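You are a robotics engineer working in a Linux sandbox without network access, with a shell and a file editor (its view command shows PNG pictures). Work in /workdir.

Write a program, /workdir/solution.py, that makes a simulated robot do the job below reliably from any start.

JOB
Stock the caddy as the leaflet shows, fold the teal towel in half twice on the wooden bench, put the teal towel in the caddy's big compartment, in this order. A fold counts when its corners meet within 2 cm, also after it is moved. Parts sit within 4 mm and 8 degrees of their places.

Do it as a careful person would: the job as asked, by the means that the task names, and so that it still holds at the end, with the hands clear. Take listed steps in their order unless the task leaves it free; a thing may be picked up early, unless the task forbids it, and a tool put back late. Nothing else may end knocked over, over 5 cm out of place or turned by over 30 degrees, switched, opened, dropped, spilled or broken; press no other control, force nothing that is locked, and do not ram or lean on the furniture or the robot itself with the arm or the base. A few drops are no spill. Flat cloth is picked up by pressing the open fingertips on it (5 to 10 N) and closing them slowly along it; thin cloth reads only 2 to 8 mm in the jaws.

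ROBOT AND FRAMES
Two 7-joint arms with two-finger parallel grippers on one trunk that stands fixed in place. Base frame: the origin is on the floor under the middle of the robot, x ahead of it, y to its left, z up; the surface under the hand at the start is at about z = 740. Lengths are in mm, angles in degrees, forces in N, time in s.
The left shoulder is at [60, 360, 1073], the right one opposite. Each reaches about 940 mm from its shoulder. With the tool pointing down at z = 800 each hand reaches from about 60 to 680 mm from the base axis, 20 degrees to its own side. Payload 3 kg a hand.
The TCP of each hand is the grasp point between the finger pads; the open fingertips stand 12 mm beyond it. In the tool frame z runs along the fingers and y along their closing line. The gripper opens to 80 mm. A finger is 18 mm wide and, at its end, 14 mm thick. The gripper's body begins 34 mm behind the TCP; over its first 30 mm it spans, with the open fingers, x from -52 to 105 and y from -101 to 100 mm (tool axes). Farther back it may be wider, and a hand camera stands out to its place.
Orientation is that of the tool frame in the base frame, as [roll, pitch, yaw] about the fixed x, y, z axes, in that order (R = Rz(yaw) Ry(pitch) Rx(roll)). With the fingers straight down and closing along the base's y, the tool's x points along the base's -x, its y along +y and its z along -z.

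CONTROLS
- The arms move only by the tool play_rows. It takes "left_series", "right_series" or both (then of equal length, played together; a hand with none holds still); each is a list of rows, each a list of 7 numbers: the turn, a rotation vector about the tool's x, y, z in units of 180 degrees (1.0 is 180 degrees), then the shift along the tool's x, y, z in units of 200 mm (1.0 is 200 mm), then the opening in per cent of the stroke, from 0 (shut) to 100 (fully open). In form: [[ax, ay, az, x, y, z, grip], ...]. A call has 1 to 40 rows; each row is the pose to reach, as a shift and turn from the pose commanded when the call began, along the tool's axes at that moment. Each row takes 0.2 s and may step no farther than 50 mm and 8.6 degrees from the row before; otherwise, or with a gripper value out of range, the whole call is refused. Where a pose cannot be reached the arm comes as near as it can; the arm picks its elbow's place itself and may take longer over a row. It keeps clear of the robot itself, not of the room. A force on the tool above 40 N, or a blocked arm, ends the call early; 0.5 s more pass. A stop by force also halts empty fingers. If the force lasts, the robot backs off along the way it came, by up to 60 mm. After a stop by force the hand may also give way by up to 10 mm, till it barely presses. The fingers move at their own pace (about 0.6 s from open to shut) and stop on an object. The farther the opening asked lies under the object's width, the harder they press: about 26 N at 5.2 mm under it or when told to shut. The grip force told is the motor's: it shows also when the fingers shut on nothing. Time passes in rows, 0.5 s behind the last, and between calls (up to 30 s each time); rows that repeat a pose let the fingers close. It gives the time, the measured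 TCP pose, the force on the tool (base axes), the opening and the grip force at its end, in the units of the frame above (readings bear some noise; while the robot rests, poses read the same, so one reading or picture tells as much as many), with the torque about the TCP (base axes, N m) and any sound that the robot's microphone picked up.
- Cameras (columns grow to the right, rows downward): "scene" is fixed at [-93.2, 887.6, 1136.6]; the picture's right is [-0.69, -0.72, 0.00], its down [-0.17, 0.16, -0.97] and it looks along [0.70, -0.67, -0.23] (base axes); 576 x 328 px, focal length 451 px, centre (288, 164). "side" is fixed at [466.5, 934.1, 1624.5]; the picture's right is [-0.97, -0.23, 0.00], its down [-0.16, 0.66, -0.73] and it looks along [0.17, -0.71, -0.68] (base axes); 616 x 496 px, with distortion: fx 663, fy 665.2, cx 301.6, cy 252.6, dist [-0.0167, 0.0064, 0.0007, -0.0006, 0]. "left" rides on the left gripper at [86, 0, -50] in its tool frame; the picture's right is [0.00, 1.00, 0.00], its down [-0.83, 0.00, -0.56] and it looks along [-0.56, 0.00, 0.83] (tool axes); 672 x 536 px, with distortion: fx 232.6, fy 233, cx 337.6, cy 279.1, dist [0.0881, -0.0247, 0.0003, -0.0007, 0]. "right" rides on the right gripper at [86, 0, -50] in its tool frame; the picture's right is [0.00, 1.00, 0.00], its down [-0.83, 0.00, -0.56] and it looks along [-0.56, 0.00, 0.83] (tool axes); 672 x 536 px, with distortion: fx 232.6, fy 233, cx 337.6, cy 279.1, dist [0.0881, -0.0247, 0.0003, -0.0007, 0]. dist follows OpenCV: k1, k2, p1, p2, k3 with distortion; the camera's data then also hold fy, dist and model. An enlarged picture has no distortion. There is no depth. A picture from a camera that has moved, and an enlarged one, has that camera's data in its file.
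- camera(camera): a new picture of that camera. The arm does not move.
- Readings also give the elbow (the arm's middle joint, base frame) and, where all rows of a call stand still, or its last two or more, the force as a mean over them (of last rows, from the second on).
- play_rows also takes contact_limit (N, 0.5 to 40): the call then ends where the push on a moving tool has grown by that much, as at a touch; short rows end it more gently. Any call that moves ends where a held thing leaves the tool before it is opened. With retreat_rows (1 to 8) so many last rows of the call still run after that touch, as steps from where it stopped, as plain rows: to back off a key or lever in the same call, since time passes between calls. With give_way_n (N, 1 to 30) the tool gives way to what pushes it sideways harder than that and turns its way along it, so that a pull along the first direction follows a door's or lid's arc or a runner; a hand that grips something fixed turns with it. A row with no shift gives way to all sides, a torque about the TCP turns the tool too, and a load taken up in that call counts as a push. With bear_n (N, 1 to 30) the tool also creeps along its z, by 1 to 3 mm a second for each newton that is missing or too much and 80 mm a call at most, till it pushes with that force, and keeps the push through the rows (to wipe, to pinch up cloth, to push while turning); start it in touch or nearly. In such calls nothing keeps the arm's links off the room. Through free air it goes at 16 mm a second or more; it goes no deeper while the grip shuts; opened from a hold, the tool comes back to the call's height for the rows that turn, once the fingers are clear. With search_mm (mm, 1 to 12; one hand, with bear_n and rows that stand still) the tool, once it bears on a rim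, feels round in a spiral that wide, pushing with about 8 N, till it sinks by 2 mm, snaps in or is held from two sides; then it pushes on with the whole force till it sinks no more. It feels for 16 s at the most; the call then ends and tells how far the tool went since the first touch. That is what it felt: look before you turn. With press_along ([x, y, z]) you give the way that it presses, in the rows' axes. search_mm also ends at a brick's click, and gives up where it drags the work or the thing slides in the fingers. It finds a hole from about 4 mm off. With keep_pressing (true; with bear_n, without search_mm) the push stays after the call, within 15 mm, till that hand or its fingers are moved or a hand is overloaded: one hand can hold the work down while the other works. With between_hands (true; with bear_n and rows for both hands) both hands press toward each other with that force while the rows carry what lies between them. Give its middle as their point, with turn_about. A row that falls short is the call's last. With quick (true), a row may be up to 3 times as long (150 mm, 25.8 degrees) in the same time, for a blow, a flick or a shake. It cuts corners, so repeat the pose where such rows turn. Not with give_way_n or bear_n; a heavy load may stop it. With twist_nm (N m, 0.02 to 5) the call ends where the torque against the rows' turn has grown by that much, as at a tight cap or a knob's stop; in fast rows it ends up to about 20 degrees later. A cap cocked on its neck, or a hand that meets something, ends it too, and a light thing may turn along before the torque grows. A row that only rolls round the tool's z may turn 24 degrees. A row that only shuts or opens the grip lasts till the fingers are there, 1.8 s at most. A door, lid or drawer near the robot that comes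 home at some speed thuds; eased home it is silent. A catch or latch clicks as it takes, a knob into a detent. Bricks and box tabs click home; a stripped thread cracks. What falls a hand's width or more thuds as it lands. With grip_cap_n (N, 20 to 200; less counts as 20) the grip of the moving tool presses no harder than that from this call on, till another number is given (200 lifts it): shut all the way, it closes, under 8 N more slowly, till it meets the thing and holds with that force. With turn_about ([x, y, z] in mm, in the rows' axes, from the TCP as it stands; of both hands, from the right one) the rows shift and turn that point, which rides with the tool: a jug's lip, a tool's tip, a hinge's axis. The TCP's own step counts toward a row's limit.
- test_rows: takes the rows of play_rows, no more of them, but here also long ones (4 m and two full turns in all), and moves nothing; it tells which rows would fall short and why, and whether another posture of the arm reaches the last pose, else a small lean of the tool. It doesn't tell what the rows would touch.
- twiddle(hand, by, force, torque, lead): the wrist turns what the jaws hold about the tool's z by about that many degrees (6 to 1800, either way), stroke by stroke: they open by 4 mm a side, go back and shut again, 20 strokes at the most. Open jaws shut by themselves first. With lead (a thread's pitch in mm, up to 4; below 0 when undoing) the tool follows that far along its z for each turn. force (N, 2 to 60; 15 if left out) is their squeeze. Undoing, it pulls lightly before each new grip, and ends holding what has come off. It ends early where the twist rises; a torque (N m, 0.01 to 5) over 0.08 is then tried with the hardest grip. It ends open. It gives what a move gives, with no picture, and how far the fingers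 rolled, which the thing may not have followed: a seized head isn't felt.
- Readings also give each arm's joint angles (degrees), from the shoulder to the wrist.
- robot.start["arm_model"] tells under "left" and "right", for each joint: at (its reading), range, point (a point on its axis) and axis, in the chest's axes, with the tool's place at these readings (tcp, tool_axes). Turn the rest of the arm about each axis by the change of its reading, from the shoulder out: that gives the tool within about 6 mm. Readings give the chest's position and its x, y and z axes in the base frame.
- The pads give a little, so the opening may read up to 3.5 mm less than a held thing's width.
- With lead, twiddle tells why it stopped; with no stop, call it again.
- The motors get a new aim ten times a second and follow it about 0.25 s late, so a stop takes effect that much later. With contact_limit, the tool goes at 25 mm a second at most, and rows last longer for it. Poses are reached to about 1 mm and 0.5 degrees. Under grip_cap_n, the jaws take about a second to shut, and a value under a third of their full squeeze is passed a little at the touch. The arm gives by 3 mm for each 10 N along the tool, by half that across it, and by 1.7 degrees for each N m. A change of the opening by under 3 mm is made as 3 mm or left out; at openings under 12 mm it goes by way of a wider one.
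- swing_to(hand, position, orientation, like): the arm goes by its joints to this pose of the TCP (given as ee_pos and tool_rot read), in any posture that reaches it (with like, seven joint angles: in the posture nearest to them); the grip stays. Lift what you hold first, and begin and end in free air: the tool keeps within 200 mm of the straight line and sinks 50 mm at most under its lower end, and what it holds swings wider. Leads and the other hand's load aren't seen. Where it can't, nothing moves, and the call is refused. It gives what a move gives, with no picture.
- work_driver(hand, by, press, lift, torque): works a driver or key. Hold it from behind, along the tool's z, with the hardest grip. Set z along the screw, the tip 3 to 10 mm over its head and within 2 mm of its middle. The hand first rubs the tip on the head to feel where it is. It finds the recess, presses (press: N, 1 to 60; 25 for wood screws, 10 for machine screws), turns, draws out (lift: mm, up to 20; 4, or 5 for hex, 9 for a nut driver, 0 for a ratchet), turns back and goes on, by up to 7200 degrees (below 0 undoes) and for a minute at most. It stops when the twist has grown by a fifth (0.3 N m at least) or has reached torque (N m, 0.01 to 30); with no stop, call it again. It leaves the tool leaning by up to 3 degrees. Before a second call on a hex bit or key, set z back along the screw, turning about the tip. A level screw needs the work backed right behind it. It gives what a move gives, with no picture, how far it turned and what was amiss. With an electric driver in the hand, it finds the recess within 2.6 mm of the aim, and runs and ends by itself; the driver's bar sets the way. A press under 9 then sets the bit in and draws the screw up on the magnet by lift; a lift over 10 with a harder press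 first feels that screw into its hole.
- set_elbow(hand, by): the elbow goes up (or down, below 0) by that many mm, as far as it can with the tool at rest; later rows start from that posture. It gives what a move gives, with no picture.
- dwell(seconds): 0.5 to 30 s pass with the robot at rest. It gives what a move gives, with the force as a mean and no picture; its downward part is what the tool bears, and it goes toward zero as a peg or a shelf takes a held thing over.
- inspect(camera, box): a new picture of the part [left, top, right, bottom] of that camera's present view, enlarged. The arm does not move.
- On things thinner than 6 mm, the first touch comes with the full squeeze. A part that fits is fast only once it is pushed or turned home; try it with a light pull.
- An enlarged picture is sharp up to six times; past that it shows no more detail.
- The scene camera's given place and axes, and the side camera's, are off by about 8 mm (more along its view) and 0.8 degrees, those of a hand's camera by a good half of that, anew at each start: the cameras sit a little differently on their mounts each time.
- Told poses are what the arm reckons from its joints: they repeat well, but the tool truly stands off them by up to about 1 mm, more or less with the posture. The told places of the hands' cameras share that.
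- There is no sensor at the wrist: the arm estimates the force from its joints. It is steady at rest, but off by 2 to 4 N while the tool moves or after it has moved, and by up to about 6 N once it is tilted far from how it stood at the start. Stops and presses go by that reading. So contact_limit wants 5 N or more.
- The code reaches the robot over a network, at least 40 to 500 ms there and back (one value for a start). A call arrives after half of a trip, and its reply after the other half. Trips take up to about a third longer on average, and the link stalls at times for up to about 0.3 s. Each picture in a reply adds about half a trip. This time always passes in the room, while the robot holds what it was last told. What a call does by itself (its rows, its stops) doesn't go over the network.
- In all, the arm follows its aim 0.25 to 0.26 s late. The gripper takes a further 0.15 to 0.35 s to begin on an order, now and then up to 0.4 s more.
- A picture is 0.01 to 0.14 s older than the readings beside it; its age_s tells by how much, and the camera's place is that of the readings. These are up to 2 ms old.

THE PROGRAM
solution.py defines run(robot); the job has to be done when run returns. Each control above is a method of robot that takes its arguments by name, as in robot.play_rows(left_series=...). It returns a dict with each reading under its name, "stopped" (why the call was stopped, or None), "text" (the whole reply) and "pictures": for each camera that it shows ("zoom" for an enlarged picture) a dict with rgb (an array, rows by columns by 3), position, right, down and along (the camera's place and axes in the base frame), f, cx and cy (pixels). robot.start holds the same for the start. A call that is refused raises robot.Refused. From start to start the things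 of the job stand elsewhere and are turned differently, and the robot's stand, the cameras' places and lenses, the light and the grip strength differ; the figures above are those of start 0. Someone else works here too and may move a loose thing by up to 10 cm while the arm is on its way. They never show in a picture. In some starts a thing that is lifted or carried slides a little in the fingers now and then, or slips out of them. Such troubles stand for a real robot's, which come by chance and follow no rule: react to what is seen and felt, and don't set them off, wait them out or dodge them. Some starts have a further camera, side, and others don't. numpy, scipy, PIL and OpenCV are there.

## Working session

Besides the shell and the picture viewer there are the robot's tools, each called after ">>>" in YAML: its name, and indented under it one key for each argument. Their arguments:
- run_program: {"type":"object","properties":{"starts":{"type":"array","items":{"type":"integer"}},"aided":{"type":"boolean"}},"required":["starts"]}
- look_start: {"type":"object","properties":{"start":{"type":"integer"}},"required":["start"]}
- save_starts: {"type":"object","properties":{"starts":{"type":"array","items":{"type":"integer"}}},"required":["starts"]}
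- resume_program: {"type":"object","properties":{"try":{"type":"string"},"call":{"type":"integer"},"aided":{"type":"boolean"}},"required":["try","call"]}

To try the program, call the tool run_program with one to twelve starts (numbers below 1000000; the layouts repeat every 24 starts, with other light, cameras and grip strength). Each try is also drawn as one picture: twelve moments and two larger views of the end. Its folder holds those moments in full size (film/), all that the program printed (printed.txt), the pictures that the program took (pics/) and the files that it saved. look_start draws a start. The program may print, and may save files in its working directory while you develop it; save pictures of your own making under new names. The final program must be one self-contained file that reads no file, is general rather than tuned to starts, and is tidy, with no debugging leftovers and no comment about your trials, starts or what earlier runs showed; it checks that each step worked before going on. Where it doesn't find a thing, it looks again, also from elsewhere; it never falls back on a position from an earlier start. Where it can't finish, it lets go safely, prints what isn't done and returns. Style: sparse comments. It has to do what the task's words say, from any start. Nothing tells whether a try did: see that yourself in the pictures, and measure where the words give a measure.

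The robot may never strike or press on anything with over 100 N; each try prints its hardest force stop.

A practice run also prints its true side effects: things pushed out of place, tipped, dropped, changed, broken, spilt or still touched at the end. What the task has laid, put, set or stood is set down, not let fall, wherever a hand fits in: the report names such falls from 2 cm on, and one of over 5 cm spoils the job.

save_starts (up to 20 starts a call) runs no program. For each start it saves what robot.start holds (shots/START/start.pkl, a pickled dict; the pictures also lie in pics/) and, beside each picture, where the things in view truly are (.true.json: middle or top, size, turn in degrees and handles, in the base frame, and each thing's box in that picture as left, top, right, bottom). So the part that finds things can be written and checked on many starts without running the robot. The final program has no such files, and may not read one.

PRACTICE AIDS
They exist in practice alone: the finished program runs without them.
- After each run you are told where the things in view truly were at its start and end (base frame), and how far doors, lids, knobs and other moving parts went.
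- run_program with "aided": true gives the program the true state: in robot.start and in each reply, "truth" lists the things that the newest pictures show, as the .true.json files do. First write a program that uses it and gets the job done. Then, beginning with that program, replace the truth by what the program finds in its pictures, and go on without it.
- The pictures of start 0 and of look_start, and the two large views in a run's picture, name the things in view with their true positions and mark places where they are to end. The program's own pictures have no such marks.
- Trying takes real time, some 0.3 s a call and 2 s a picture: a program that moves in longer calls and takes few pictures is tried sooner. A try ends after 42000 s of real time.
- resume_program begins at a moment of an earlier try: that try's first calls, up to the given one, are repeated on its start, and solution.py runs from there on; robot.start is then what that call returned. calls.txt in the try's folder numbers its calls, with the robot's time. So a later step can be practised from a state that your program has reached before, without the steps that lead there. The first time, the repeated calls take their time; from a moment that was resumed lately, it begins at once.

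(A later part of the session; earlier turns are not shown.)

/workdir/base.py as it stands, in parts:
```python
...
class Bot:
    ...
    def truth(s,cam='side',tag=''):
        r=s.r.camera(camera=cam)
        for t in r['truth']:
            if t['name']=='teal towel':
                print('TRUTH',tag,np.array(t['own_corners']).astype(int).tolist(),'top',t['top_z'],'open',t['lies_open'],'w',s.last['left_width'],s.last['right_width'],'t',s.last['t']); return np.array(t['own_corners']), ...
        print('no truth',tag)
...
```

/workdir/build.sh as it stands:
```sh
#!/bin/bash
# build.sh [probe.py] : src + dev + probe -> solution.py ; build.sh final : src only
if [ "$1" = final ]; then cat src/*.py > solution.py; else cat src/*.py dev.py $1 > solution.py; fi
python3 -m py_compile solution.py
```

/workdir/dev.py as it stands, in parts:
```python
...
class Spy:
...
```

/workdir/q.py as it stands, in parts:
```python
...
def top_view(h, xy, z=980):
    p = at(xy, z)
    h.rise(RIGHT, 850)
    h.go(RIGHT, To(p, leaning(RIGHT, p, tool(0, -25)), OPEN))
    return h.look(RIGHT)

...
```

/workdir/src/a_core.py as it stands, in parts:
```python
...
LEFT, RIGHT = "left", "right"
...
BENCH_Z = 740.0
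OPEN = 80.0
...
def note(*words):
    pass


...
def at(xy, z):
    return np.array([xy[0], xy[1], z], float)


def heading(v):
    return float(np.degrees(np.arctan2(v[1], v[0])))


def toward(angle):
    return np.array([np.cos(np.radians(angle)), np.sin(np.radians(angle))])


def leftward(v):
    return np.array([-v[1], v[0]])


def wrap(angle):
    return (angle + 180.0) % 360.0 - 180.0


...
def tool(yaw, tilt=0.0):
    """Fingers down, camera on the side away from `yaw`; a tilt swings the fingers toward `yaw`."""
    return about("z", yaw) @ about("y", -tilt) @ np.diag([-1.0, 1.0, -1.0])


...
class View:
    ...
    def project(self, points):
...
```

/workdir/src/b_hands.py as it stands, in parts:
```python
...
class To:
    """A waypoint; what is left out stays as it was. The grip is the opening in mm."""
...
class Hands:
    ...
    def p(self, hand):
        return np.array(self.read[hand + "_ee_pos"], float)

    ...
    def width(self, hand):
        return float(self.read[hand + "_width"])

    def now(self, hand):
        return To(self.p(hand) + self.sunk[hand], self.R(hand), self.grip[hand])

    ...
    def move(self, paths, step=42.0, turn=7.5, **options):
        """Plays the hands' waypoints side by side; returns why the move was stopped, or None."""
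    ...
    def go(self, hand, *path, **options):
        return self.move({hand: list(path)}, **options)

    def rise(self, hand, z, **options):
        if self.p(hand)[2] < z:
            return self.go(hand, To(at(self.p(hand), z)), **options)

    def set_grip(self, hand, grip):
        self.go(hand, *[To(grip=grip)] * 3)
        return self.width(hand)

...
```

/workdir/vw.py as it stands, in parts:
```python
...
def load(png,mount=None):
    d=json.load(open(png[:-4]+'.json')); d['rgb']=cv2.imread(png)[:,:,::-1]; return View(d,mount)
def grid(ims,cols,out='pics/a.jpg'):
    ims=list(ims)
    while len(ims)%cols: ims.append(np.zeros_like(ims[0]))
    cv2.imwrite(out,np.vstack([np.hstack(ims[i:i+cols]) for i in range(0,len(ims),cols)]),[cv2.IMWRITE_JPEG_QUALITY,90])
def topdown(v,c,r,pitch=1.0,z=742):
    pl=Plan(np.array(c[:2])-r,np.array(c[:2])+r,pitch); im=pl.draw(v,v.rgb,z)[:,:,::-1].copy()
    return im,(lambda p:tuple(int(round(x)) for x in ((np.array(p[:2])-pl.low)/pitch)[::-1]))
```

```bash
cd /workdir && cat lq1.py lq2.py q3.py q5.py vw.py ik.py tl.py show.sh mont.py last.sh
```

```text
def meet(rays):
    """The point nearest to all (eye, direction) rays, and its mean distance from them."""
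    flat = [np.eye(3) - np.outer(d, d) for _, d in rays]
    p = np.linalg.solve(sum(flat), sum(m @ e for m, (e, _) in zip(flat, rays)))
    return p, float(np.mean([np.linalg.norm(m @ (p - e)) for m, (e, _) in zip(flat, rays)]))

def hanging_tip(views, hold):
    tips, bodies = [], []
    for view in views:
        mask = (tealness(view.rgb) > 0.4).astype(np.uint8)
        count, labels = cv2.connectedComponents(mask)
        plumb = np.round(view.project(hold - np.outer(np.arange(60, 260, 5), UP))).astype(int)
        near = cv2.dilate(cv2.polylines(np.zeros_like(mask), [plumb], False, 1), np.ones((21, 21), np.uint8))
        votes = np.bincount(labels[near > 0], minlength=count)[1:]
        if not votes.any():
            return None
        pixels = np.argwhere(labels == votes.argmax() + 1)[:, ::-1]
        rays = view.rays(pixels)
        facing = at(unit((hold - view.eye)[:2]), 0)
        points = view.eye + rays * (((hold - view.eye) @ facing) / (rays @ facing))[:, None]
        low = points[:, 2].min()
        tips.append((view.eye, unit(rays[points[:, 2] < low + 2.5].mean(0))))
        bodies.append((view.eye, unit(rays[np.abs(points[:, 2] - low - 35) < 5].mean(0))))
    tip, miss = meet(tips)
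    note("tip", tip, miss, "body", meet(bodies)[0])
    return tip, unit(meet(bodies)[0] - tip)

def top_view(h, xy, z=980):
    p = at(xy, z)
    h.rise(RIGHT, 850)
    h.go(RIGHT, To(p, leaning(RIGHT, p, tool(0, -25)), OPEN))
    return h.look(RIGHT)

def to_lay(h, c0):
    x0, y0 = c0
    plan = Plan(c0 - 40, c0 + [450, 470])
    o = towel_outline(top_view(h, c0 + [160, 190]), plan)
    c = o.corners()[0]
    side = 1
    p, inward = o.edge_at(c["index"], side * 60)
    note("corner", c["tip"], c["edges"], "side", side, "p", p, heading(inward))
    for depth, opening in ((16, 64), (24, 76)):
        xy = p + inward * depth
        if h.pinch(RIGHT, xy, leaning(RIGHT, at(xy, 755), tool(heading(inward))), opening) > 0.8:
            break
        h.go(RIGHT, To(at(xy, 800), grip=70))
    N = at(c0 + [130, 230], 1270)
    h.go(RIGHT, To(at(xy, 800)), To(at(o.middle, 1020), tool(30)), To(N, tool(130)))
    RL = tool(-50, 75); w = RL[:, 2]
    for attempt in range(2):
        views = []
        for sideways in (70, -70):
            h.go(LEFT, To(at(N, 1010) - w * 220 + RL[:, 1] * sideways, RL, OPEN))
            views.append(h.look(LEFT))
        tip, up = hanging_tip(views, h.p(RIGHT))
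        flare = (tip - h.p(RIGHT))[:2]
        off = wrap(130 - heading(flare))
        note("flare", flare, off)
        if attempt or abs(off) < 45 or np.linalg.norm(flare) < 25:
            break
        yaw = 130 + off
        yaw = yaw if yaw < 215 else (215 if yaw < 240 else yaw - 360)
        h.go(RIGHT, *[To(R=tool(130 + (yaw - 130) * k / 3)) for k in (1, 2, 3)])
    g = tip + up * 24
    h.go(LEFT, To(g - w * 90), To(g + w * 3), step=30)
    note("left holds", h.set_grip(LEFT, 0))
    span = dist(h.p(LEFT), h.p(RIGHT)); note("span", span)
    u = toward(-50); v = toward(40)
    C = at(c0 + [100, 335], 830)
    P = at(C[:2] + u * np.sqrt((span - 3) ** 2 - 65 ** 2), 765)
    start = (C + P) / 2 - at(v, 0) * 120; start[2] = 1020
    M0 = (h.p(LEFT) + h.p(RIGHT)) / 2; d0 = unit(h.p(RIGHT) - h.p(LEFT))
    turn = Rotation.align_vectors([at(u, 0)], [d0])[0].as_rotvec()
    ways = {LEFT: [], RIGHT: []}
    for k in (0.25, 0.5, 0.75, 1):
        d = Rotation.from_rotvec(turn * k).apply(d0) * (span / 2 - (10 if k < 1 else 2))
        m = M0 + (start - M0) * k
        ways[LEFT].append(To(m - d, tool(-50, 75 - 30 * k)))
        ways[RIGHT].append(To(m + d, tool(130)))
    h.move(ways, step=32)
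    h.robot.camera(camera="side")
    C1, P1 = h.p(LEFT), h.p(RIGHT)
    back = at(v, 0)
    h.move({LEFT: [To(at(C - back * 270, 990)), To(at(C - back * 250, 945)), To(at(C - back * 180, 935)), To(C, tool(-50, 35))],
            RIGHT: [To(at(P - back * 270, 960)), To(at(P - back * 250, 915)), To(at(P - back * 180, 905)), To(P, leaning(RIGHT, P, tool(130)))]}, step=28)
    h.set_grip(RIGHT, 70)
    h.rise(RIGHT, 860)
    h.go(RIGHT, To(at(c0 + [120, 100], 930), tool(60)), To(R=tool(0, -20), grip=OPEN))
    return h.look(RIGHT)


def slanted(azimuth, pitch, camera):
    """Fingers toward `azimuth`, `pitch` below level, one above the other; camera on their left (1) or right (-1)."""
    z = np.array([*toward(azimuth) * np.cos(np.radians(pitch)), -np.sin(np.radians(pitch))])
    x = at(toward(azimuth + 90 * camera), 0)
    return np.column_stack([x, np.cross(z, x), z])

def corners_true(h, cam=RIGHT):
    h.robot.camera(camera=cam)
    return np.array(h.robot.truth["teal towel"]["own_corners"])

def slide(h, hand, a, b, R, turn=0.0, opening=0.0, level=BENCH_Z):
    h.go(hand, To(at(a, level + 60), R, opening))
    h.go(hand, To(at(a, level + 17)), step=22)
    down = [float(v) for v in -R[2]]
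    h.go(hand, To(), To(), To(), bear_n=6, press_along=down)
    now = h.now(hand)
    h.go(hand, To(at(b, now.p[2]), about("z", turn) @ R), step=10, turn=4, bear_n=6, press_along=down)
    note("slid", h.p(hand), h.read[hand + "_ft_force"])
    h.rise(hand, level + 60)

def top_view(h, xy, z=980):
    p = at(xy, z)
    h.rise(RIGHT, 850)
    h.go(RIGHT, To(p, leaning(RIGHT, p, tool(0, -25)), OPEN))
    return h.look(RIGHT)

def gaps(cs):
    note("GAPS", sorted(round(dist(cs[i, :2], cs[j, :2])) for i in range(4) for j in range(i)))
def to_mid(h, c0, view):
    x0, y0 = c0
    o = towel_outline(view, Plan(c0 - 40, c0 + [400, 330]))
    cs = [c for c in o.corners() if 170 < dist(c["tip"], h.p(LEFT)[:2]) < 300 and c["tip"][0] < x0 + 170]
    note("corners", [(c["tip"].round().tolist(), round(c["score"], 1), round(c["angle"])) for c in o.corners()])
    c = cs[0]
    for depth, opening in ((40, 68), (50, 80)):
        xy = c["tip"] + c["inward"] * depth
        if h.pinch(RIGHT, xy, tool(heading(c["inward"])), opening) > 0.8:
            break
        h.go(RIGHT, To(at(xy, 800), grip=70))
    yl = y0 + 310; span = 205
    h.move({LEFT: [To(at(h.p(LEFT), 880)), To([x0 + 50, yl, 1070], tool(-45, 50))],
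            RIGHT: [To(at(xy, 830)), To([x0 + 50, yl - span, 1070], tool(45, -20))]}, step=32)
    for k in range(4):
        h.go(RIGHT, To(h.p(RIGHT) - [0, 7, 0]), To(), To(), To())
        note("span", dist(h.p(LEFT), h.p(RIGHT)), "L", -h.read["left_ft_force"][1], "R", h.read["right_ft_force"][1], h.width(LEFT), h.width(RIGHT))
    h.robot.camera(camera="side")
    span = 218
    def both(*xz):
        h.move({LEFT: [To([x0 + x, yl, z], tool(-45, t)) for x, z, t, _ in xz],
                RIGHT: [To([x0 + x, yl - span, z], tool(0, t) @ tool(0).T @ tool(45)) for x, z, _, t in xz]}, step=26)
    both((-40, 1060, 50, -20), (-50, 930, 45, -25), (60, 915, 45, -25), (165, 895, 45, -25))
    view = h.look(RIGHT)
    return view, both, yl, span

def to_fold(h, c0, view, both, yl, span):
    cs = np.array(h.robot.truth["teal towel"]["own_corners"]); low = cs[np.argsort(cs[:, 2])[:2]]
    B, A = low[np.argsort(-low[:, 1])][:, :2]
    e = unit(A - B); f = leftward(e); note("B", B, "A", A, dist(A, B))
    L = B + 17 * e + 17 * f; R = L + span * e + 8 * f
    a = heading(f)
    h.move({LEFT: [To(at(L + f * 60, 835), tool(a - 45, 35)), To(at(L, 785), tool(a - 45, 25)), To(at(L, 764))],
            RIGHT: [To(at(R + f * 60, 835), tool(a + 45, -10)), To(at(R, 785), tool(a + 45)), To(at(R, 759))]}, step=20)
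    h.robot.camera(camera="side"); note("at", h.p(LEFT), h.p(RIGHT))
    h.go(RIGHT, *[To(grip=g) for g in np.linspace(15, 70, 6)], To())
    h.rise(RIGHT, 830)
    h.set_grip(LEFT, 50)
    h.go(LEFT, To(h.p(LEFT) + [-30, 30, 70]), To(h.p(LEFT) + [-120, 200, 250]))
    top_view(h, c0 + [110, 190], 930)
    cs = np.array(h.robot.truth["teal towel"]["own_corners"])[:, :2]
    note("GAPS", sorted(round(dist(cs[i], cs[i - 1])) for i in range(4)))

def run(robot):
    robot = Spy(robot); h = Hands(robot)
    b = robot.truth["wooden bench"]["top"]; c0 = np.array([b[0] - 405, b[1] - 615])
    to_fold(h, c0, *to_mid(h, c0, to_lay(h, c0)))
def run(robot):
    robot = Spy(robot); h = Hands(robot)
    c0 = np.array([525., -415.]); x0, y0 = c0
    yl = y0 + 310; span = 218
    def both(*xz):
        h.move({LEFT: [To([x0 + x, yl, z], tool(-45, t)) for x, z, t, _ in xz],
                RIGHT: [To([x0 + x, yl - span, z], tool(0, t) @ tool(0).T @ tool(45)) for x, z, _, t in xz]}, step=26)
    both((-80, 1060, 50, -20), (-80, 930, 45, -25), (40, 915, 45, -25), (120, 880, 40, -15), (150, 810, 30, 0))
    h.move({s: [To(grip=60)] * 3 for s in SHOULDER})
    h.move({LEFT: [To(h.p(LEFT) + [-20, 20, 80]), To([x0 - 110, y0 + 480, 930], slanted(-65, 50, -1))], RIGHT: [To(h.p(RIGHT) + [0, 0, 80]), To(at(c0 + [110, 170], 930), tool(0, -25), OPEN)]})
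    cs = corners_true(h); near = cs[np.argsort(cs[:, 0])[:2]]; B, A = near[np.argsort(-near[:, 1])][:, :2]
    slide(h, RIGHT, B + [55, -30], np.array([x0 - 40, y0 + 325]) + [55, -30], tool(0))
    top_view(h, c0 + [110, 170], 930); cs = corners_true(h); near = cs[np.argsort(cs[:, 0])[:2]]; B, A = near[np.argsort(-near[:, 1])][:, :2]
    slide(h, RIGHT, A + [55, 30], np.array([x0 - 40, max(A[1], B[1] - 285)]) + [55, 30], tool(0))
    top_view(h, c0 + [110, 170], 930); cs = corners_true(h); near = cs[np.argsort(cs[:, 0])[:2]]; B, A = near[np.argsort(-near[:, 1])]
    ways = {}
    for hand, tip, s in ((LEFT, B, -1), (RIGHT, A, 1)):
        R = slanted(60 * s, 40, s); g = tip + [15, 17 * s, 4]; back = at(toward(60 * s), 0)
        ways[hand] = [To(g - back * 70 + [-20, 0, 90], R, 44), To(g - back * 55 - [0, 0, 2]), To(g - [0, 0, 2]), To(g + [0, 0, 4])]
    h.move({k: v[:1] for k, v in ways.items()}); h.move({k: v[1:] for k, v in ways.items()}, step=22)
    note(h.read["left_joint angles"], h.read["right_joint angles"])
    h.look(LEFT); h.look(RIGHT)
    h.move({s: [To(grip=0)] * 3 for s in SHOULDER}); note("held", h.width(LEFT), h.width(RIGHT))
    h.look(LEFT); h.look(RIGHT)
    def both(*xz, span=258):
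        h.move({LEFT: [To([x0 + x, yl, z], slanted(-60, t, -1)) for x, z, t in xz],
                RIGHT: [To([x0 + x, yl - span, z], slanted(60, t, 1)) for x, z, t in xz]}, step=30)
    both((-10, 830, 45), (0, 1070, 50))
    note(h.read["left_joint angles"], h.read["right_joint angles"], h.read["left_ft_force"], h.read["right_ft_force"])
    h.robot.camera(camera="side")
    both((-70, 1060, 50), (-70, 930, 55), (40, 915, 55), (130, 900, 55))
    h.look(LEFT); h.look(RIGHT); h.robot.camera(camera="side")
import glob,json,re,sys
exec("".join(open(f).read() for f in sorted(glob.glob('/workdir/src/*.py'))))
def load(png,mount=None):
    d=json.load(open(png[:-4]+'.json')); d['rgb']=cv2.imread(png)[:,:,::-1]; return View(d,mount)
def grid(ims,cols,out='pics/a.jpg'):
    ims=list(ims)
    while len(ims)%cols: ims.append(np.zeros_like(ims[0]))
    cv2.imwrite(out,np.vstack([np.hstack(ims[i:i+cols]) for i in range(0,len(ims),cols)]),[cv2.IMWRITE_JPEG_QUALITY,90])
def topdown(v,c,r,pitch=1.0,z=742):
    pl=Plan(np.array(c[:2])-r,np.array(c[:2])+r,pitch); im=pl.draw(v,v.rgb,z)[:,:,::-1].copy()
    return im,(lambda p:tuple(int(round(x)) for x in ((np.array(p[:2])-pl.low)/pitch)[::-1]))
import pickle
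exec(open('/workdir/vw.py').read())
_d=pickle.load(open('/workdir/shots/0/start.pkl','rb'))
class Arm:
    def __init__(s,hand):
        m=_d['arm_model'][hand]; s.at=np.array(m['at']); s.rng=np.array(m['range']); s.pt=np.array(m['point'])+[0,0,1073]; s.ax=np.array(m['axis']); s.ax/=np.linalg.norm(s.ax,axis=1)[:,None]
        s.tcp=np.array(m['tcp'])+[0,0,1073]; s.R0=Rotation.from_matrix(np.array(m['tool_axes']).T).as_matrix(); s.hand=hand
    def fk(s,q):
        R=np.eye(3); t=np.zeros(3); P=[];A=[]
        for i in range(7):
            p=R@s.pt[i]+t; a=R@s.ax[i]; P.append(p); A.append(a)
            Q=Rotation.from_rotvec(a*np.radians(q[i]-s.at[i])).as_matrix(); R=Q@R; t=Q@(t-p)+p
        return R@s.tcp+t,R@s.R0,np.array(P),np.array(A)
    def step(s,q,p,R,iters=30,null=0.0):
        q=q.copy(); mid=s.rng.mean(1); half=(s.rng[:,1]-s.rng[:,0])/2
        for k in range(iters):
            p0,R0,P,A=s.fk(q); e=np.r_[(p-p0)/300,Rotation.from_matrix(R@R0.T).as_rotvec()]
            J=np.vstack([np.cross(A,p0-P).T/300,A.T]); u=(q-mid)/half
            W=np.diag(1/(1+50*np.abs(u)**12)); Ji=W@J.T@np.linalg.inv(J@W@J.T+1e-4*np.eye(6))
            dq=Ji@e
            if null and k<iters-5: dq+=(np.eye(7)-Ji@J)@(-null*u**7)
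            dq*=min(1,0.3/max(np.abs(dq).max(),1e-9)); q=np.clip(q+np.degrees(dq),s.rng[:,0],s.rng[:,1])
            if not null and np.abs(e).max()<2e-4: break
        p0,R0,_,_=s.fk(q); return q,dist(p0,p)+3*turn_between(R0,R)
    def follow(s,q,ways,null=0.05):
        p0,R0,_,_=s.fk(q); a=To(p0,R0,0); worst=1e9; err=0
        for p,R in ways:
            b=To(p,R,0); n=int(max(dist(a.p,b.p)/60,turn_between(a.R,b.R)/12))+1
            for i in range(1,n+1):
                w=between(a,b,i/n); q,e=s.step(q,w.p,w.R,9,null); err=max(err,e); worst=min(worst,s.margin(q))
            a=b
        return q,worst,err
    def margin(s,q): return np.minimum(q-s.rng[:,0],s.rng[:,1]-q).min()
ARM={h:Arm(h) for h in SHOULDER}
def flat_tool(azimuth, pitch, camera):
    z = np.array([*toward(azimuth) * np.cos(np.radians(pitch)), -np.sin(np.radians(pitch))])
    x = at(toward(azimuth + 90 * camera), 0)
    return np.column_stack([x, np.cross(z, x), z])
import json,glob,pickle,sys
import numpy as np
def truth(s):
    th={}
    for f in sorted(glob.glob(f'shots/{s}/pics/*.true.json')):
        for t in json.load(open(f))['things']:
            th.setdefault(t['name'],t)
    return th
if __name__=='__main__':
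  for s in range(24):
    d=pickle.load(open(f'shots/{s}/start.pkl','rb'))
    print('==',s,list(d['pictures']),d['left_ee_pos'],d['left_tool_rot'],d['right_ee_pos'],d['right_tool_rot'],d['chest position'], 'scene',d['pictures']['scene']['position'], d['pictures']['left']['rgb'].shape, d['pictures']['left']['f'])
    for n,t in sorted(truth(s).items()):
        print('   ',n,{k:v for k,v in t.items() if k not in('name','box','corners','foot_top_z')})
#!/bin/bash
# show.sh cols width pattern n : last n pictures matching pattern of each newest run
for d in $(./last.sh); do echo "== $d"; cut -c1-220 $d/log.txt | tail -${5:-30}; done
python3 mont.py pics/a.jpg $1 $2 $(for d in $(./last.sh); do ls $d/pics/*.png | grep -v /000_ | grep -E "$3" | tail -$4; done)
import cv2,numpy as np,sys,glob,os
# mont.py out cols width files...
out,cols,w=sys.argv[1],int(sys.argv[2]),int(sys.argv[3])
fs=sys.argv[4:]
ims=[]
h=None
for f in fs:
    im=cv2.imread(f)
    if h is None: h=int(w*im.shape[0]/im.shape[1])
    s=min(w/im.shape[1],h/im.shape[0])
    im=cv2.resize(im,None,fx=s,fy=s,interpolation=cv2.INTER_AREA if s<1 else cv2.INTER_CUBIC)[:h,:w]
    c=np.zeros((h,w,3),np.uint8); c[:im.shape[0],:im.shape[1]]=im
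    cv2.putText(c,os.path.basename(f)[:-4],(4,16),0,0.55,(0,0,255),2); ims.append(c)
while len(ims)%cols: ims.append(np.zeros_like(ims[0]))
cv2.imwrite(out,np.vstack([np.hstack(ims[i:i+cols]) for i in range(0,len(ims),cols)]))
#!/bin/bash
# prints the folders of the newest run
n=$(ls runs | sed 's/_.*//' | sort -n | tail -1); ls -dv runs/${n}_*
```

View /workdir/start0/pics/000_side.png

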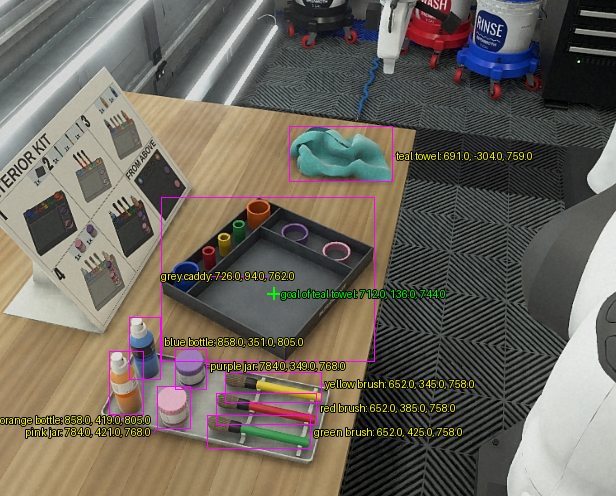

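```bash
cd /workdir && ls shots/0 shots/0/pics; cat shots/0/pics/*side*.true.json | head -150
```

```text
shots/0:
pics
start.pkl

shots/0/pics:
000_left.json
000_left.png
000_left.true.json
000_right.json
000_right.png
000_right.true.json
000_scene.json
000_scene.png
000_scene.true.json
000_side.json
000_side.png
000_side.true.json
{"time_s": 0.0, "things": [{"name": "grey caddy", "centre": [726.0, 94.0, 762.0], "size": [290.0, 270.0, 45.0], "yaw": -110.0, "tilt": 0, "foot_top_z": [740.0, 785.0], "box": [161, 197, 374, 361]}, {"name": "green brush", "centre": [652.0, 425.0, 758.0], "size": [21.0, 21.0, 154.0], "yaw": -90.0, "tilt": 90, "foot_top_z": [748.0, 769.0], "box": [207, 415, 310, 448]}, {"name": "red brush", "centre": [652.0, 385.0, 758.0], "size": [21.0, 21.0, 154.0], "yaw": -90.0, "tilt": 90, "foot_top_z": [748.0, 769.0], "box": [216, 393, 316, 424]}, {"name": "yellow brush", "centre": [652.0, 345.0, 758.0], "size": [21.0, 21.0, 154.0], "yaw": -90.0, "tilt": 90, "foot_top_z": [748.0, 769.0], "box": [225, 372, 321, 402]}, {"name": "orange bottle", "centre": [858.0, 419.0, 805.0], "size": [36.0, 35.0, 122.0], "yaw": -90.0, "tilt": 0, "foot_top_z": [744.0, 866.0], "box": [109, 351, 143, 414]}, {"name": "blue bottle", "centre": [858.0, 351.0, 805.0], "size": [36.0, 35.0, 122.0], "yaw": -90.0, "tilt": 0, "foot_top_z": [744.0, 866.0], "box": [129, 317, 160, 379]}, {"name": "purple jar", "centre": [784.0, 349.0, 768.0], "size": [44.0, 43.0, 48.0], "yaw": -90.0, "tilt": 0, "foot_top_z": [744.0, 792.0], "box": [175, 349, 206, 389]}, {"name": "pink jar", "centre": [784.0, 421.0, 768.0], "size": [44.0, 43.0, 48.0], "yaw": -90.0, "tilt": 0, "foot_top_z": [744.0, 792.0], "box": [157, 386, 190, 428]}, {"name": "teal towel", "centre": [691.0, -304.0, 759.0], "corners": [[599.0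, -356.0, 761.0], [757.0, -372.0, 758.0], [751.0, -234.0, 745.0], [552.0, -250.0, 741.0]], "top_z": 794.0, "own_corners": [[695.0, -267.0, 742.0], [781.0, -342.0, 741.0], [719.0, -344.0, 783.0], [552.0, -250.0, 741.0]], "lies_open": 0.34, "box": [289, 126, 392, 181]}, {"name": "wooden bench", "top": [930.0, 150.0, 740.0], "size": [1230.0, 810.0], "yaw": -90.0}, {"name": "caddy's big compartment", "top": [712.0, 136.0, 744.0], "size": [214.0, 208.0], "yaw": -110.0}]}
```

```bash
cd /workdir
cat > t_lay.py <<'E'
exec(open('ik.py').read()); from tl import truth
ims=[]
for s in range(24):
    t=truth(s); b=t['wooden bench']['top']; x0,y0=b[0]-405,b[1]-615; c=t['grey caddy']
    im=np.full((300,330,3),255,np.uint8); k=0.42
    P=lambda p:(int(300-(p[1]-y0)*k),int(270-(p[0]-x0)*k))
    cv2.rectangle(im,P((x0,y0)),P((x0+810,y0+1230)),(200,230,250),-1)
    u=toward(c['yaw']); v=leftward(u); C=np.array(c['centre'][:2])
    cv2.polylines(im,[np.array([P(C+a*145*u+b_*135*v) for a,b_ in((1,1),(1,-1),(-1,-1),(-1,1))])],True,(0,0,0),2)
    cv2.line(im,P(C+107*v-115*u),P(C+107*v+115*u),(0,0,255),4)
    for r,col in((799,(0,160,0)),(844,(0,160,160)),(875,(0,0,255))):
        cv2.circle(im,P((60,360)),int(r*k),col,1)
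    cv2.circle(im,P((60,-360)),int(799*k),(255,0,0),1)
    cv2.rectangle(im,P((x0,y0+30)),P((x0+297,y0+327)),(180,180,0),1)
    cv2.putText(im,f"{s} {x0:.0f},{y0:.0f}",(5,20),0,0.6,(0,0,0),2)
    ims.append(im)
grid(ims,6)
E
python3 t_lay.py
```

```text
(no output)
```

View /workdir/pics/a.jpg

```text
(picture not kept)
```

```bash
cd /workdir && cat runs/014_start20/log.txt | cut -c1-200 | head -20; head -50 runs/014_start20/calls.txt | cut -c1-120 | tail -25
```

```text
  4  67.1   TRUTH right [[575,-39,741],[672,-78,743],[654,-356,767],[506,-325,740]] top 767.0 open 0.72
  8  74.0 slid [542,-119,754] [1.5,0.7,5.2]
 12  77.7   TRUTH right [[478,-105,748],[582,-107,743],[662,-363,766],[507,-367,738]] top 766.0 open 0.66
 13  77.7   TRUTH right [[478,-105,748],[582,-107,743],[662,-363,766],[507,-367,738]] top 766.0 open 0.66
 17  82.8 slid [542,-337,754] [1.2,-2.3,7.9]
 21  86.3   TRUTH right [[478,-90,735],[584,-99,743],[639,-371,766],[507,-365,707]] top 766.0 open 0.64
 22  86.3   TRUTH right [[478,-90,735],[584,-99,743],[639,-371,766],[507,-365,707]] top 766.0 open 0.64
 24  91.0 stopped stopped in row 7 (right hand): the force on the tool passed its limit at 40 N (the readings are from after the stop); the commanded pose is now the measured one
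 24  91.0 [-82,-57,132,124,153,47,-36] [-4,38,-13,136,100,56,-79]
 25  91.0   TRUTH left [[478,-90,735],[584,-99,743],[639,-371,766],[513,-363,704]] top 766.0 open 0.63
 26  91.0   TRUTH right [[478,-90,735],[584,-99,743],[639,-371,766],[513,-363,704]] top 766.0 open 0.63
 27  92.8 held 0.0 0.0
 28  92.8   TRUTH left [[478,-90,735],[584,-99,743],[639,-371,766],[508,-364,706]] top 766.0 open 0.64
 29  92.8   TRUTH right [[478,-90,735],[584,-99,743],[639,-371,766],[508,-364,706]] top 766.0 open 0.64
 30  96.3 [-65,-24,106,119,72,30,23] [1,-19,-11,144,47,50,-10] [-2,1.9,1] [-0.6,-2.3,-3.7]
 31  96.3   TRUTH side [[478,-90,735],[584,-99,743],[639,-371,766],[508,-364,706]] top 766.0 open 0.64
 33 100.2   TRUTH left [[478,-90,735],[584,-99,743],[639,-371,766],[508,-364,706]] top 766.0 open 0.64
 34 100.2   TRUTH right [[478,-90,735],[584,-99,743],[639,-371,766],[508,-364,706]] top 766.0 open 0.64
 35 100.2   TRUTH side [[478,-90,735],[584,-99,743],[639,-371,766],[508,-364,706]] top 766.0 open 0.64
26 55.4 s play_rows
27 56.8 s play_rows
28 62.0 s play_rows
29 63.9 s play_rows
30 67.1 s play_rows
31 67.2 s camera
32 69.0 s play_rows
33 70.0 s play_rows
34 71.2 s play_rows
35 74.0 s play_rows
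36 74.9 s play_rows
37 75.9 s play_rows
38 77.7 s play_rows
39 77.7 s camera
40 77.8 s camera
41 79.5 s play_rows
42 80.4 s play_rows
43 81.6 s play_rows
44 82.8 s play_rows
45 83.8 s play_rows
46 84.8 s play_rows
47 86.3 s play_rows
48 86.3 s camera
49 86.5 s camera
50 89.1 s play_rows
```

```bash
cd /workdir && ls runs/014_start20/pics | head -40; python3 - <<'E'
exec(open('/workdir/vw.py').read())
fs=sorted(glob.glob('runs/014_start20/pics/*right.png'))
ims=[]
for f in fs[1:5]:
    v=load(f); im,_=topdown(v,(640,-230),240,1.0); ims.append(im[::-1,::-1])
grid(ims,4)
E
```

```text
043_right.json
043_right.png
052_right.json
052_right.png
053_right.json
053_right.png
063_right.json
063_right.png
064_right.json
064_right.png
068_left.json
068_left.png
069_right.json
069_right.png
071_left.json
071_left.png
072_right.json
072_right.png
075_side.json
075_side.png
077_left.json
077_left.png
078_right.json
078_right.png
079_side.json
079_side.png
```

View /workdir/pics/a.jpg

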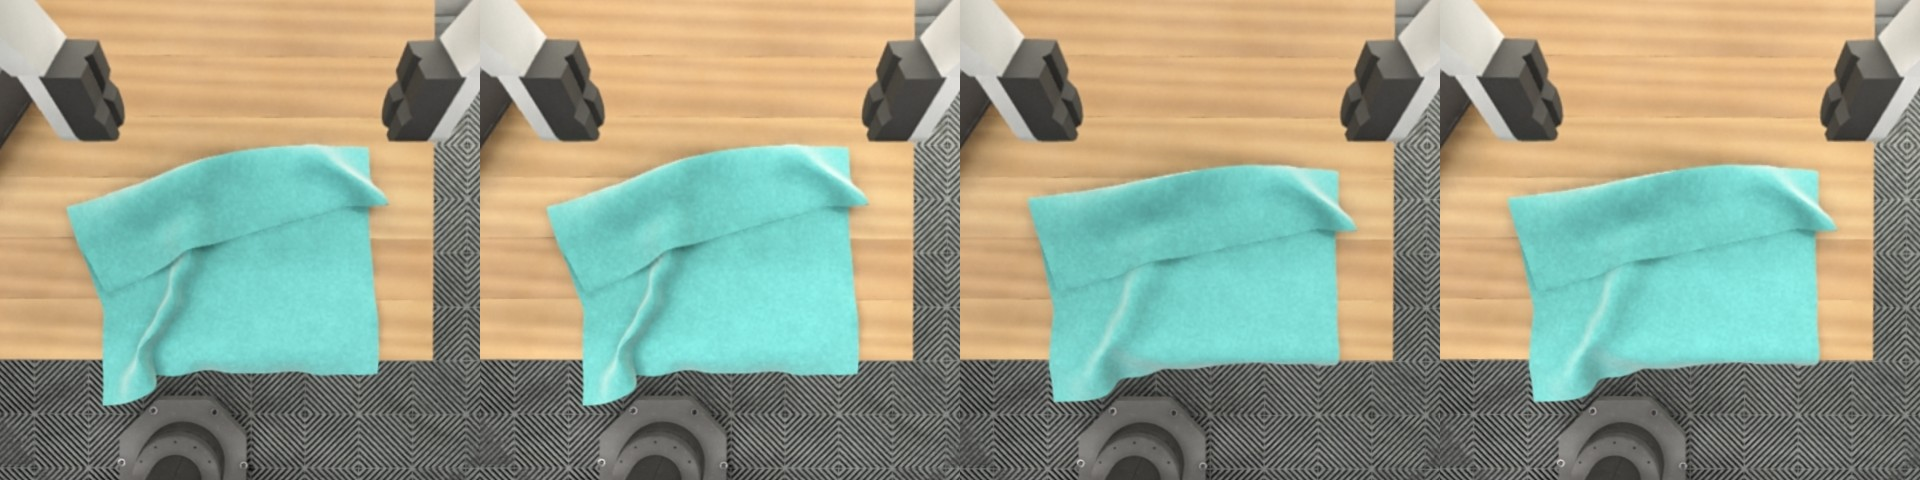

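```bash
cd /workdir && cat > q6.py <<'E'
def run(robot):
    robot = Spy(robot); h = Hands(robot)
    c0 = np.array([525., -415.]); x0, y0 = c0
    yl = y0 + 320; span = 220
    def both(*ways):
        L, R = [], []
        for x, z, a, tl, tr in ways:
            p = np.array([x0 + x, yl, z])
            L.append(To(p, tool(-45 + a / 2, tl))); R.append(To(p + at(toward(a - 90), 0) * span - [0, 0, 8], tool(a, tr) @ tool(0).T @ tool(45)))
        h.move({LEFT: L, RIGHT: R}, step=30)
    both((-70, 1060, 0, 50, -20), (-70, 830, 0, 45, -10), (0, 815, 10, 45, 0), (100, 778, 30, 45, 20))
    h.robot.camera(camera="side")
    h.set_grip(LEFT, 60)
    h.go(LEFT, To(h.p(LEFT) + [-20, 20, 80]), To([x0 - 110, y0 + 520, 980]))
    h.robot.camera(camera="side")
    h.go(RIGHT, To(h.p(RIGHT) + [70, -10, -5]), step=25)
    h.set_grip(RIGHT, 70)
    top_view(h, c0 + [160, 170], 980)
E
cat lq2.py q6.py > q.py && ./build.sh q.py
```

```text
(no output)
```

>>> resume_program:
  try: "runs/012_start20"
  call: 27
  aided: true

```text
start 20: the program ran to its end; ended at 75 s after 10 calls; force stops 0; side effects: none; picture: runs/015_start20/film.png
truly, at the start (base frame, mm): grey caddy middle [748.0, 154.0, 762.0], turned -124.0 degrees; green brush middle [652.0, 475.0, 758.0], turned -90.0 degrees; red brush middle [652.0, 435.0, 758.0], turned -90.0 degrees; yellow brush middle [652.0, 395.0, 758.0], turned -90.0 degrees; orange bottle middle [855.0, 454.0, 805.0], turned -99.0 degrees; blue bottle middle [858.0, 401.0, 805.0], turned -90.0 degrees; purple jar middle [784.0, 399.0, 768.0], turned -90.0 degrees; pink jar middle [784.0, 471.0, 768.0], turned -90.0 degrees; teal towel middle [675.0, -213.0, 759.0], its own corners [[693.0, -212.0, 741.0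], [728.0, -285.0, 741.0], [656.0, -280.0, 775.0], [610.0, -79.0, 741.0]], 32% lying open; wooden bench top [930.0, 200.0, 740.0], turned -90.0 degrees; caddy's big compartment top [744.0, 199.0, 744.0], turned -124.0 degrees
truly, at the end (base frame, mm): grey caddy middle [748.0, 154.0, 762.0], turned -124.0 degrees; green brush middle [652.0, 475.0, 758.0], turned -90.0 degrees; red brush middle [652.0, 435.0, 758.0], turned -90.0 degrees; yellow brush middle [652.0, 395.0, 758.0], turned -90.0 degrees; orange bottle middle [855.0, 454.0, 805.0], turned -99.0 degrees; blue bottle middle [858.0, 401.0, 805.0], turned -90.0 degrees; purple jar middle [784.0, 399.0, 768.0], turned -90.0 degrees; pink jar middle [784.0, 471.0, 768.0], turned -90.0 degrees; teal towel middle [686.0, -223.0, 744.0], its own corners [[508.0, -132.0, 741.0], [659.0, -107.0, 742.0], [815.0, -339.0, 766.0], [628.0, -403.0, 741.0]], 76% lying open; wooden bench top [930.0, 200.0, 740.0], turned -90.0 degrees; caddy's big compartment top [744.0, 199.0, 744.0], turned -124.0 degrees
```

```bash
cd /workdir && cat > sv.py <<'E'
# sv.py n [cx cy r] : last n pictures of newest run(s); hand cameras as top-down views
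exec(open('/workdir/vw.py').read())
import subprocess,os
n=int(sys.argv[1]); cols=int(sys.argv[2]); S=int(os.environ.get('S',400)); pat=os.environ.get('P','.')
from tl import truth
ims=[]
for d in (os.environ.get('D') or subprocess.getoutput('./last.sh')).split():
    s=int(d.split('start')[1])%24; b=truth(s)['wooden bench']['top']; c=(b[0]-405+150,b[1]-615+190)
    fs=[f for f in sorted(glob.glob(d+'/pics/*.png')) if '/000_' not in f and re.search(pat,os.path.basename(f))][-n:]
    for f in fs:
        v=load(f)
        if 'side' in f or 'scene' in f:
            u,w=v.project([c[0]-30,c[1],830]).astype(int); r=120; big=cv2.copyMakeBorder(v.rgb,r,r,r,r,0); u=np.clip(u,0,v.rgb.shape[1]); w=np.clip(w,0,v.rgb.shape[0])
            im=cv2.resize(big[w:w+2*r,u:u+2*r,::-1],(S,S),interpolation=cv2.INTER_CUBIC)
        elif v.axes[2,2]>-0.6 or os.environ.get('RAW'): im=cv2.resize(v.rgb[:,68:604,::-1],(S,S),interpolation=cv2.INTER_AREA)
        else: im=cv2.resize(topdown(v,c,260,1.0)[0][::-1,::-1],(S,S),interpolation=cv2.INTER_AREA)
        im=np.ascontiguousarray(im); cv2.putText(im,d.split('start')[1]+' '+os.path.basename(f)[:-4],(4,16),0,0.55,(0,0,255),2); ims.append(im)
    for k in range(n-len(fs)): ims.append(np.zeros((S,S,3),np.uint8))
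grid(ims,cols)
E
python3 sv.py 3 3; cat runs/015_start20/log.txt
```

```text
  2  62.1   TRUTH side [[492,-88,697],[615,-82,751],[712,-328,763],[547,-372,741]] top 805.0 open 0.64
  5  67.3   TRUTH side [[485,-87,701],[618,-79,742],[712,-328,763],[550,-371,741]] top 780.0 open 0.72
 10  74.6   TRUTH right [[508,-132,741],[659,-107,742],[815,-339,766],[628,-403,741]] top 766.0 open 0.76
```

View /workdir/pics/a.jpg

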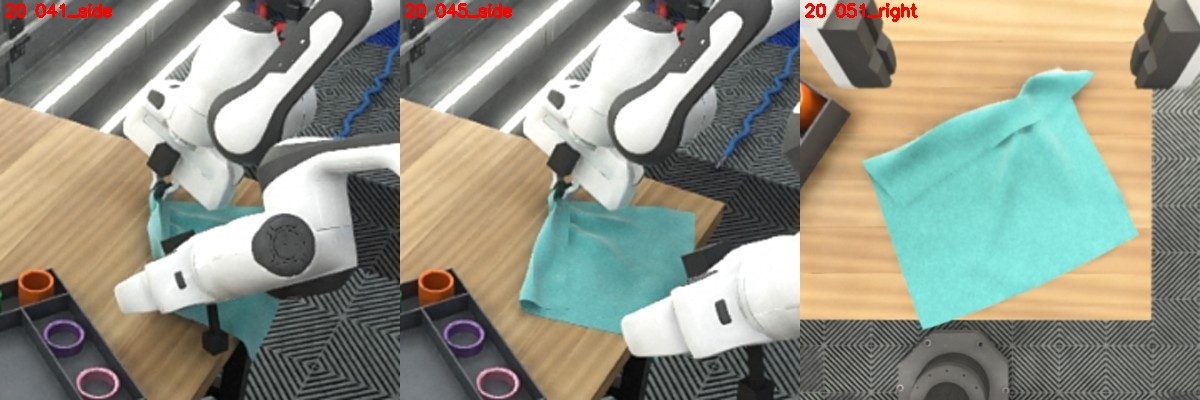

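```bash
cd /workdir && cat >> lq2.py <<'E'

def spread(h, xy, way, start=0.0, push=6):
    """Presses both fingertips on the cloth and opens them along `way`; the rear one stays where it is."""
    R = tool(wrap(2 * (heading(way) + 90)) / 2)
    h.go(RIGHT, To(at(xy, BENCH_Z + 60), R, start))
    h.go(RIGHT, To(at(xy, BENCH_Z + 20)), step=22)
    down = [float(v) for v in -R[2]]
    h.go(RIGHT, To(), To(), To(), To(), bear_n=push, press_along=down)
    p = h.now(RIGHT).p
    h.go(RIGHT, *[To(p + at(way, 0) * (g - start) / 2, grip=g) for g in np.linspace(start, OPEN, 9)], To(), To(), bear_n=push, press_along=down)
    note("spread", h.p(RIGHT), h.width(RIGHT))
    h.rise(RIGHT, 810)
E
cat > q6.py <<'E'
def run(robot):
    robot = Spy(robot); h = Hands(robot)
    c0 = np.array([525., -415.]); x0, y0 = c0
    NL = np.array([508, -132.]); u = toward(-66); v = toward(24)
    spread(h, NL + 168 * v + 40 * u, v)
    top_view(h, c0 + [160, 170], 980)
    spread(h, NL + 215 * v + 150 * u, v)
    top_view(h, c0 + [160, 170], 980)
    spread(h, NL + 225 * v + 30 * u, v)
    top_view(h, c0 + [160, 170], 980)
    spread(h, NL + 250 * v + 255 * u, u, start=20)
    top_view(h, c0 + [160, 170], 980)
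E
cat lq2.py q6.py > q.py && ./build.sh q.py; tail -1 runs/015_start20/calls.txt
```

```text
37 74.7 s camera
```

>>> resume_program:
  try: "runs/015_start20"
  call: 37
  aided: true

```text
start 20: the program ran to its end; ended at 123 s after 32 calls; force stops 0; side effects: none; picture: runs/016_start20/film.png
truly, at the start (base frame, mm): grey caddy middle [748.0, 154.0, 762.0], turned -124.0 degrees; green brush middle [652.0, 475.0, 758.0], turned -90.0 degrees; red brush middle [652.0, 435.0, 758.0], turned -90.0 degrees; yellow brush middle [652.0, 395.0, 758.0], turned -90.0 degrees; orange bottle middle [855.0, 454.0, 805.0], turned -99.0 degrees; blue bottle middle [858.0, 401.0, 805.0], turned -90.0 degrees; purple jar middle [784.0, 399.0, 768.0], turned -90.0 degrees; pink jar middle [784.0, 471.0, 768.0], turned -90.0 degrees; teal towel middle [675.0, -213.0, 759.0], its own corners [[693.0, -212.0, 741.0], [728.0, -285.0, 741.0], [656.0, -280.0, 775.0], [610.0, -79.0, 741.0]], 32% lying open; wooden bench top [930.0, 200.0, 740.0], turned -90.0 degrees; caddy's big compartment top [744.0, 199.0, 744.0], turned -124.0 degrees
truly, at the end (base frame, mm): grey caddy middle [761.0, 173.0, 762.0], turned -118.0 degrees; green brush middle [652.0, 475.0, 758.0], turned -90.0 degrees; red brush middle [652.0, 435.0, 758.0], turned -90.0 degrees; yellow brush middle [652.0, 395.0, 758.0], turned -90.0 degrees; orange bottle middle [855.0, 454.0, 805.0], turned -99.0 degrees; blue bottle middle [858.0, 401.0, 805.0], turned -90.0 degrees; purple jar middle [784.0, 399.0, 768.0], turned -90.0 degrees; pink jar middle [784.0, 471.0, 768.0], turned -90.0 degrees; teal towel middle [811.0, -156.0, 743.0], its own corners [[691.0, -4.0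, 741.0], [836.0, -33.0, 751.0], [872.0, -312.0, 755.0], [679.0, -300.0, 741.0]], 76% lying open; wooden bench top [930.0, 200.0, 740.0], turned -90.0 degrees; caddy's big compartment top [753.0, 217.0, 744.0], turned -118.0 degrees
```

```bash
cd /workdir && python3 sv.py 4 4; cat $(./last.sh)/log.txt
```

```text
  4  82.4 spread [715,-84,754] 79.6
  8  87.2   TRUTH right [[576,-58,741],[730,-72,742],[809,-336,763],[615,-353,741]] top 763.0 open 0.77
 12  95.2 spread [803,-166,754] 79.6
 16  99.7   TRUTH right [[637,-44,741],[787,-55,755],[873,-303,758],[683,-328,741]] top 768.0 open 0.75
 20 107.6 spread [763,-52,754] 78.9
 24 112.1   TRUTH right [[695,0,741],[832,-30,754],[868,-304,757],[675,-295,741]] top 771.0 open 0.75
 28 119.3 spread [853,-290,753] 79.9
 32 123.0   TRUTH right [[691,-4,741],[836,-33,751],[872,-312,755],[679,-300,741]] top 760.0 open 0.76
```

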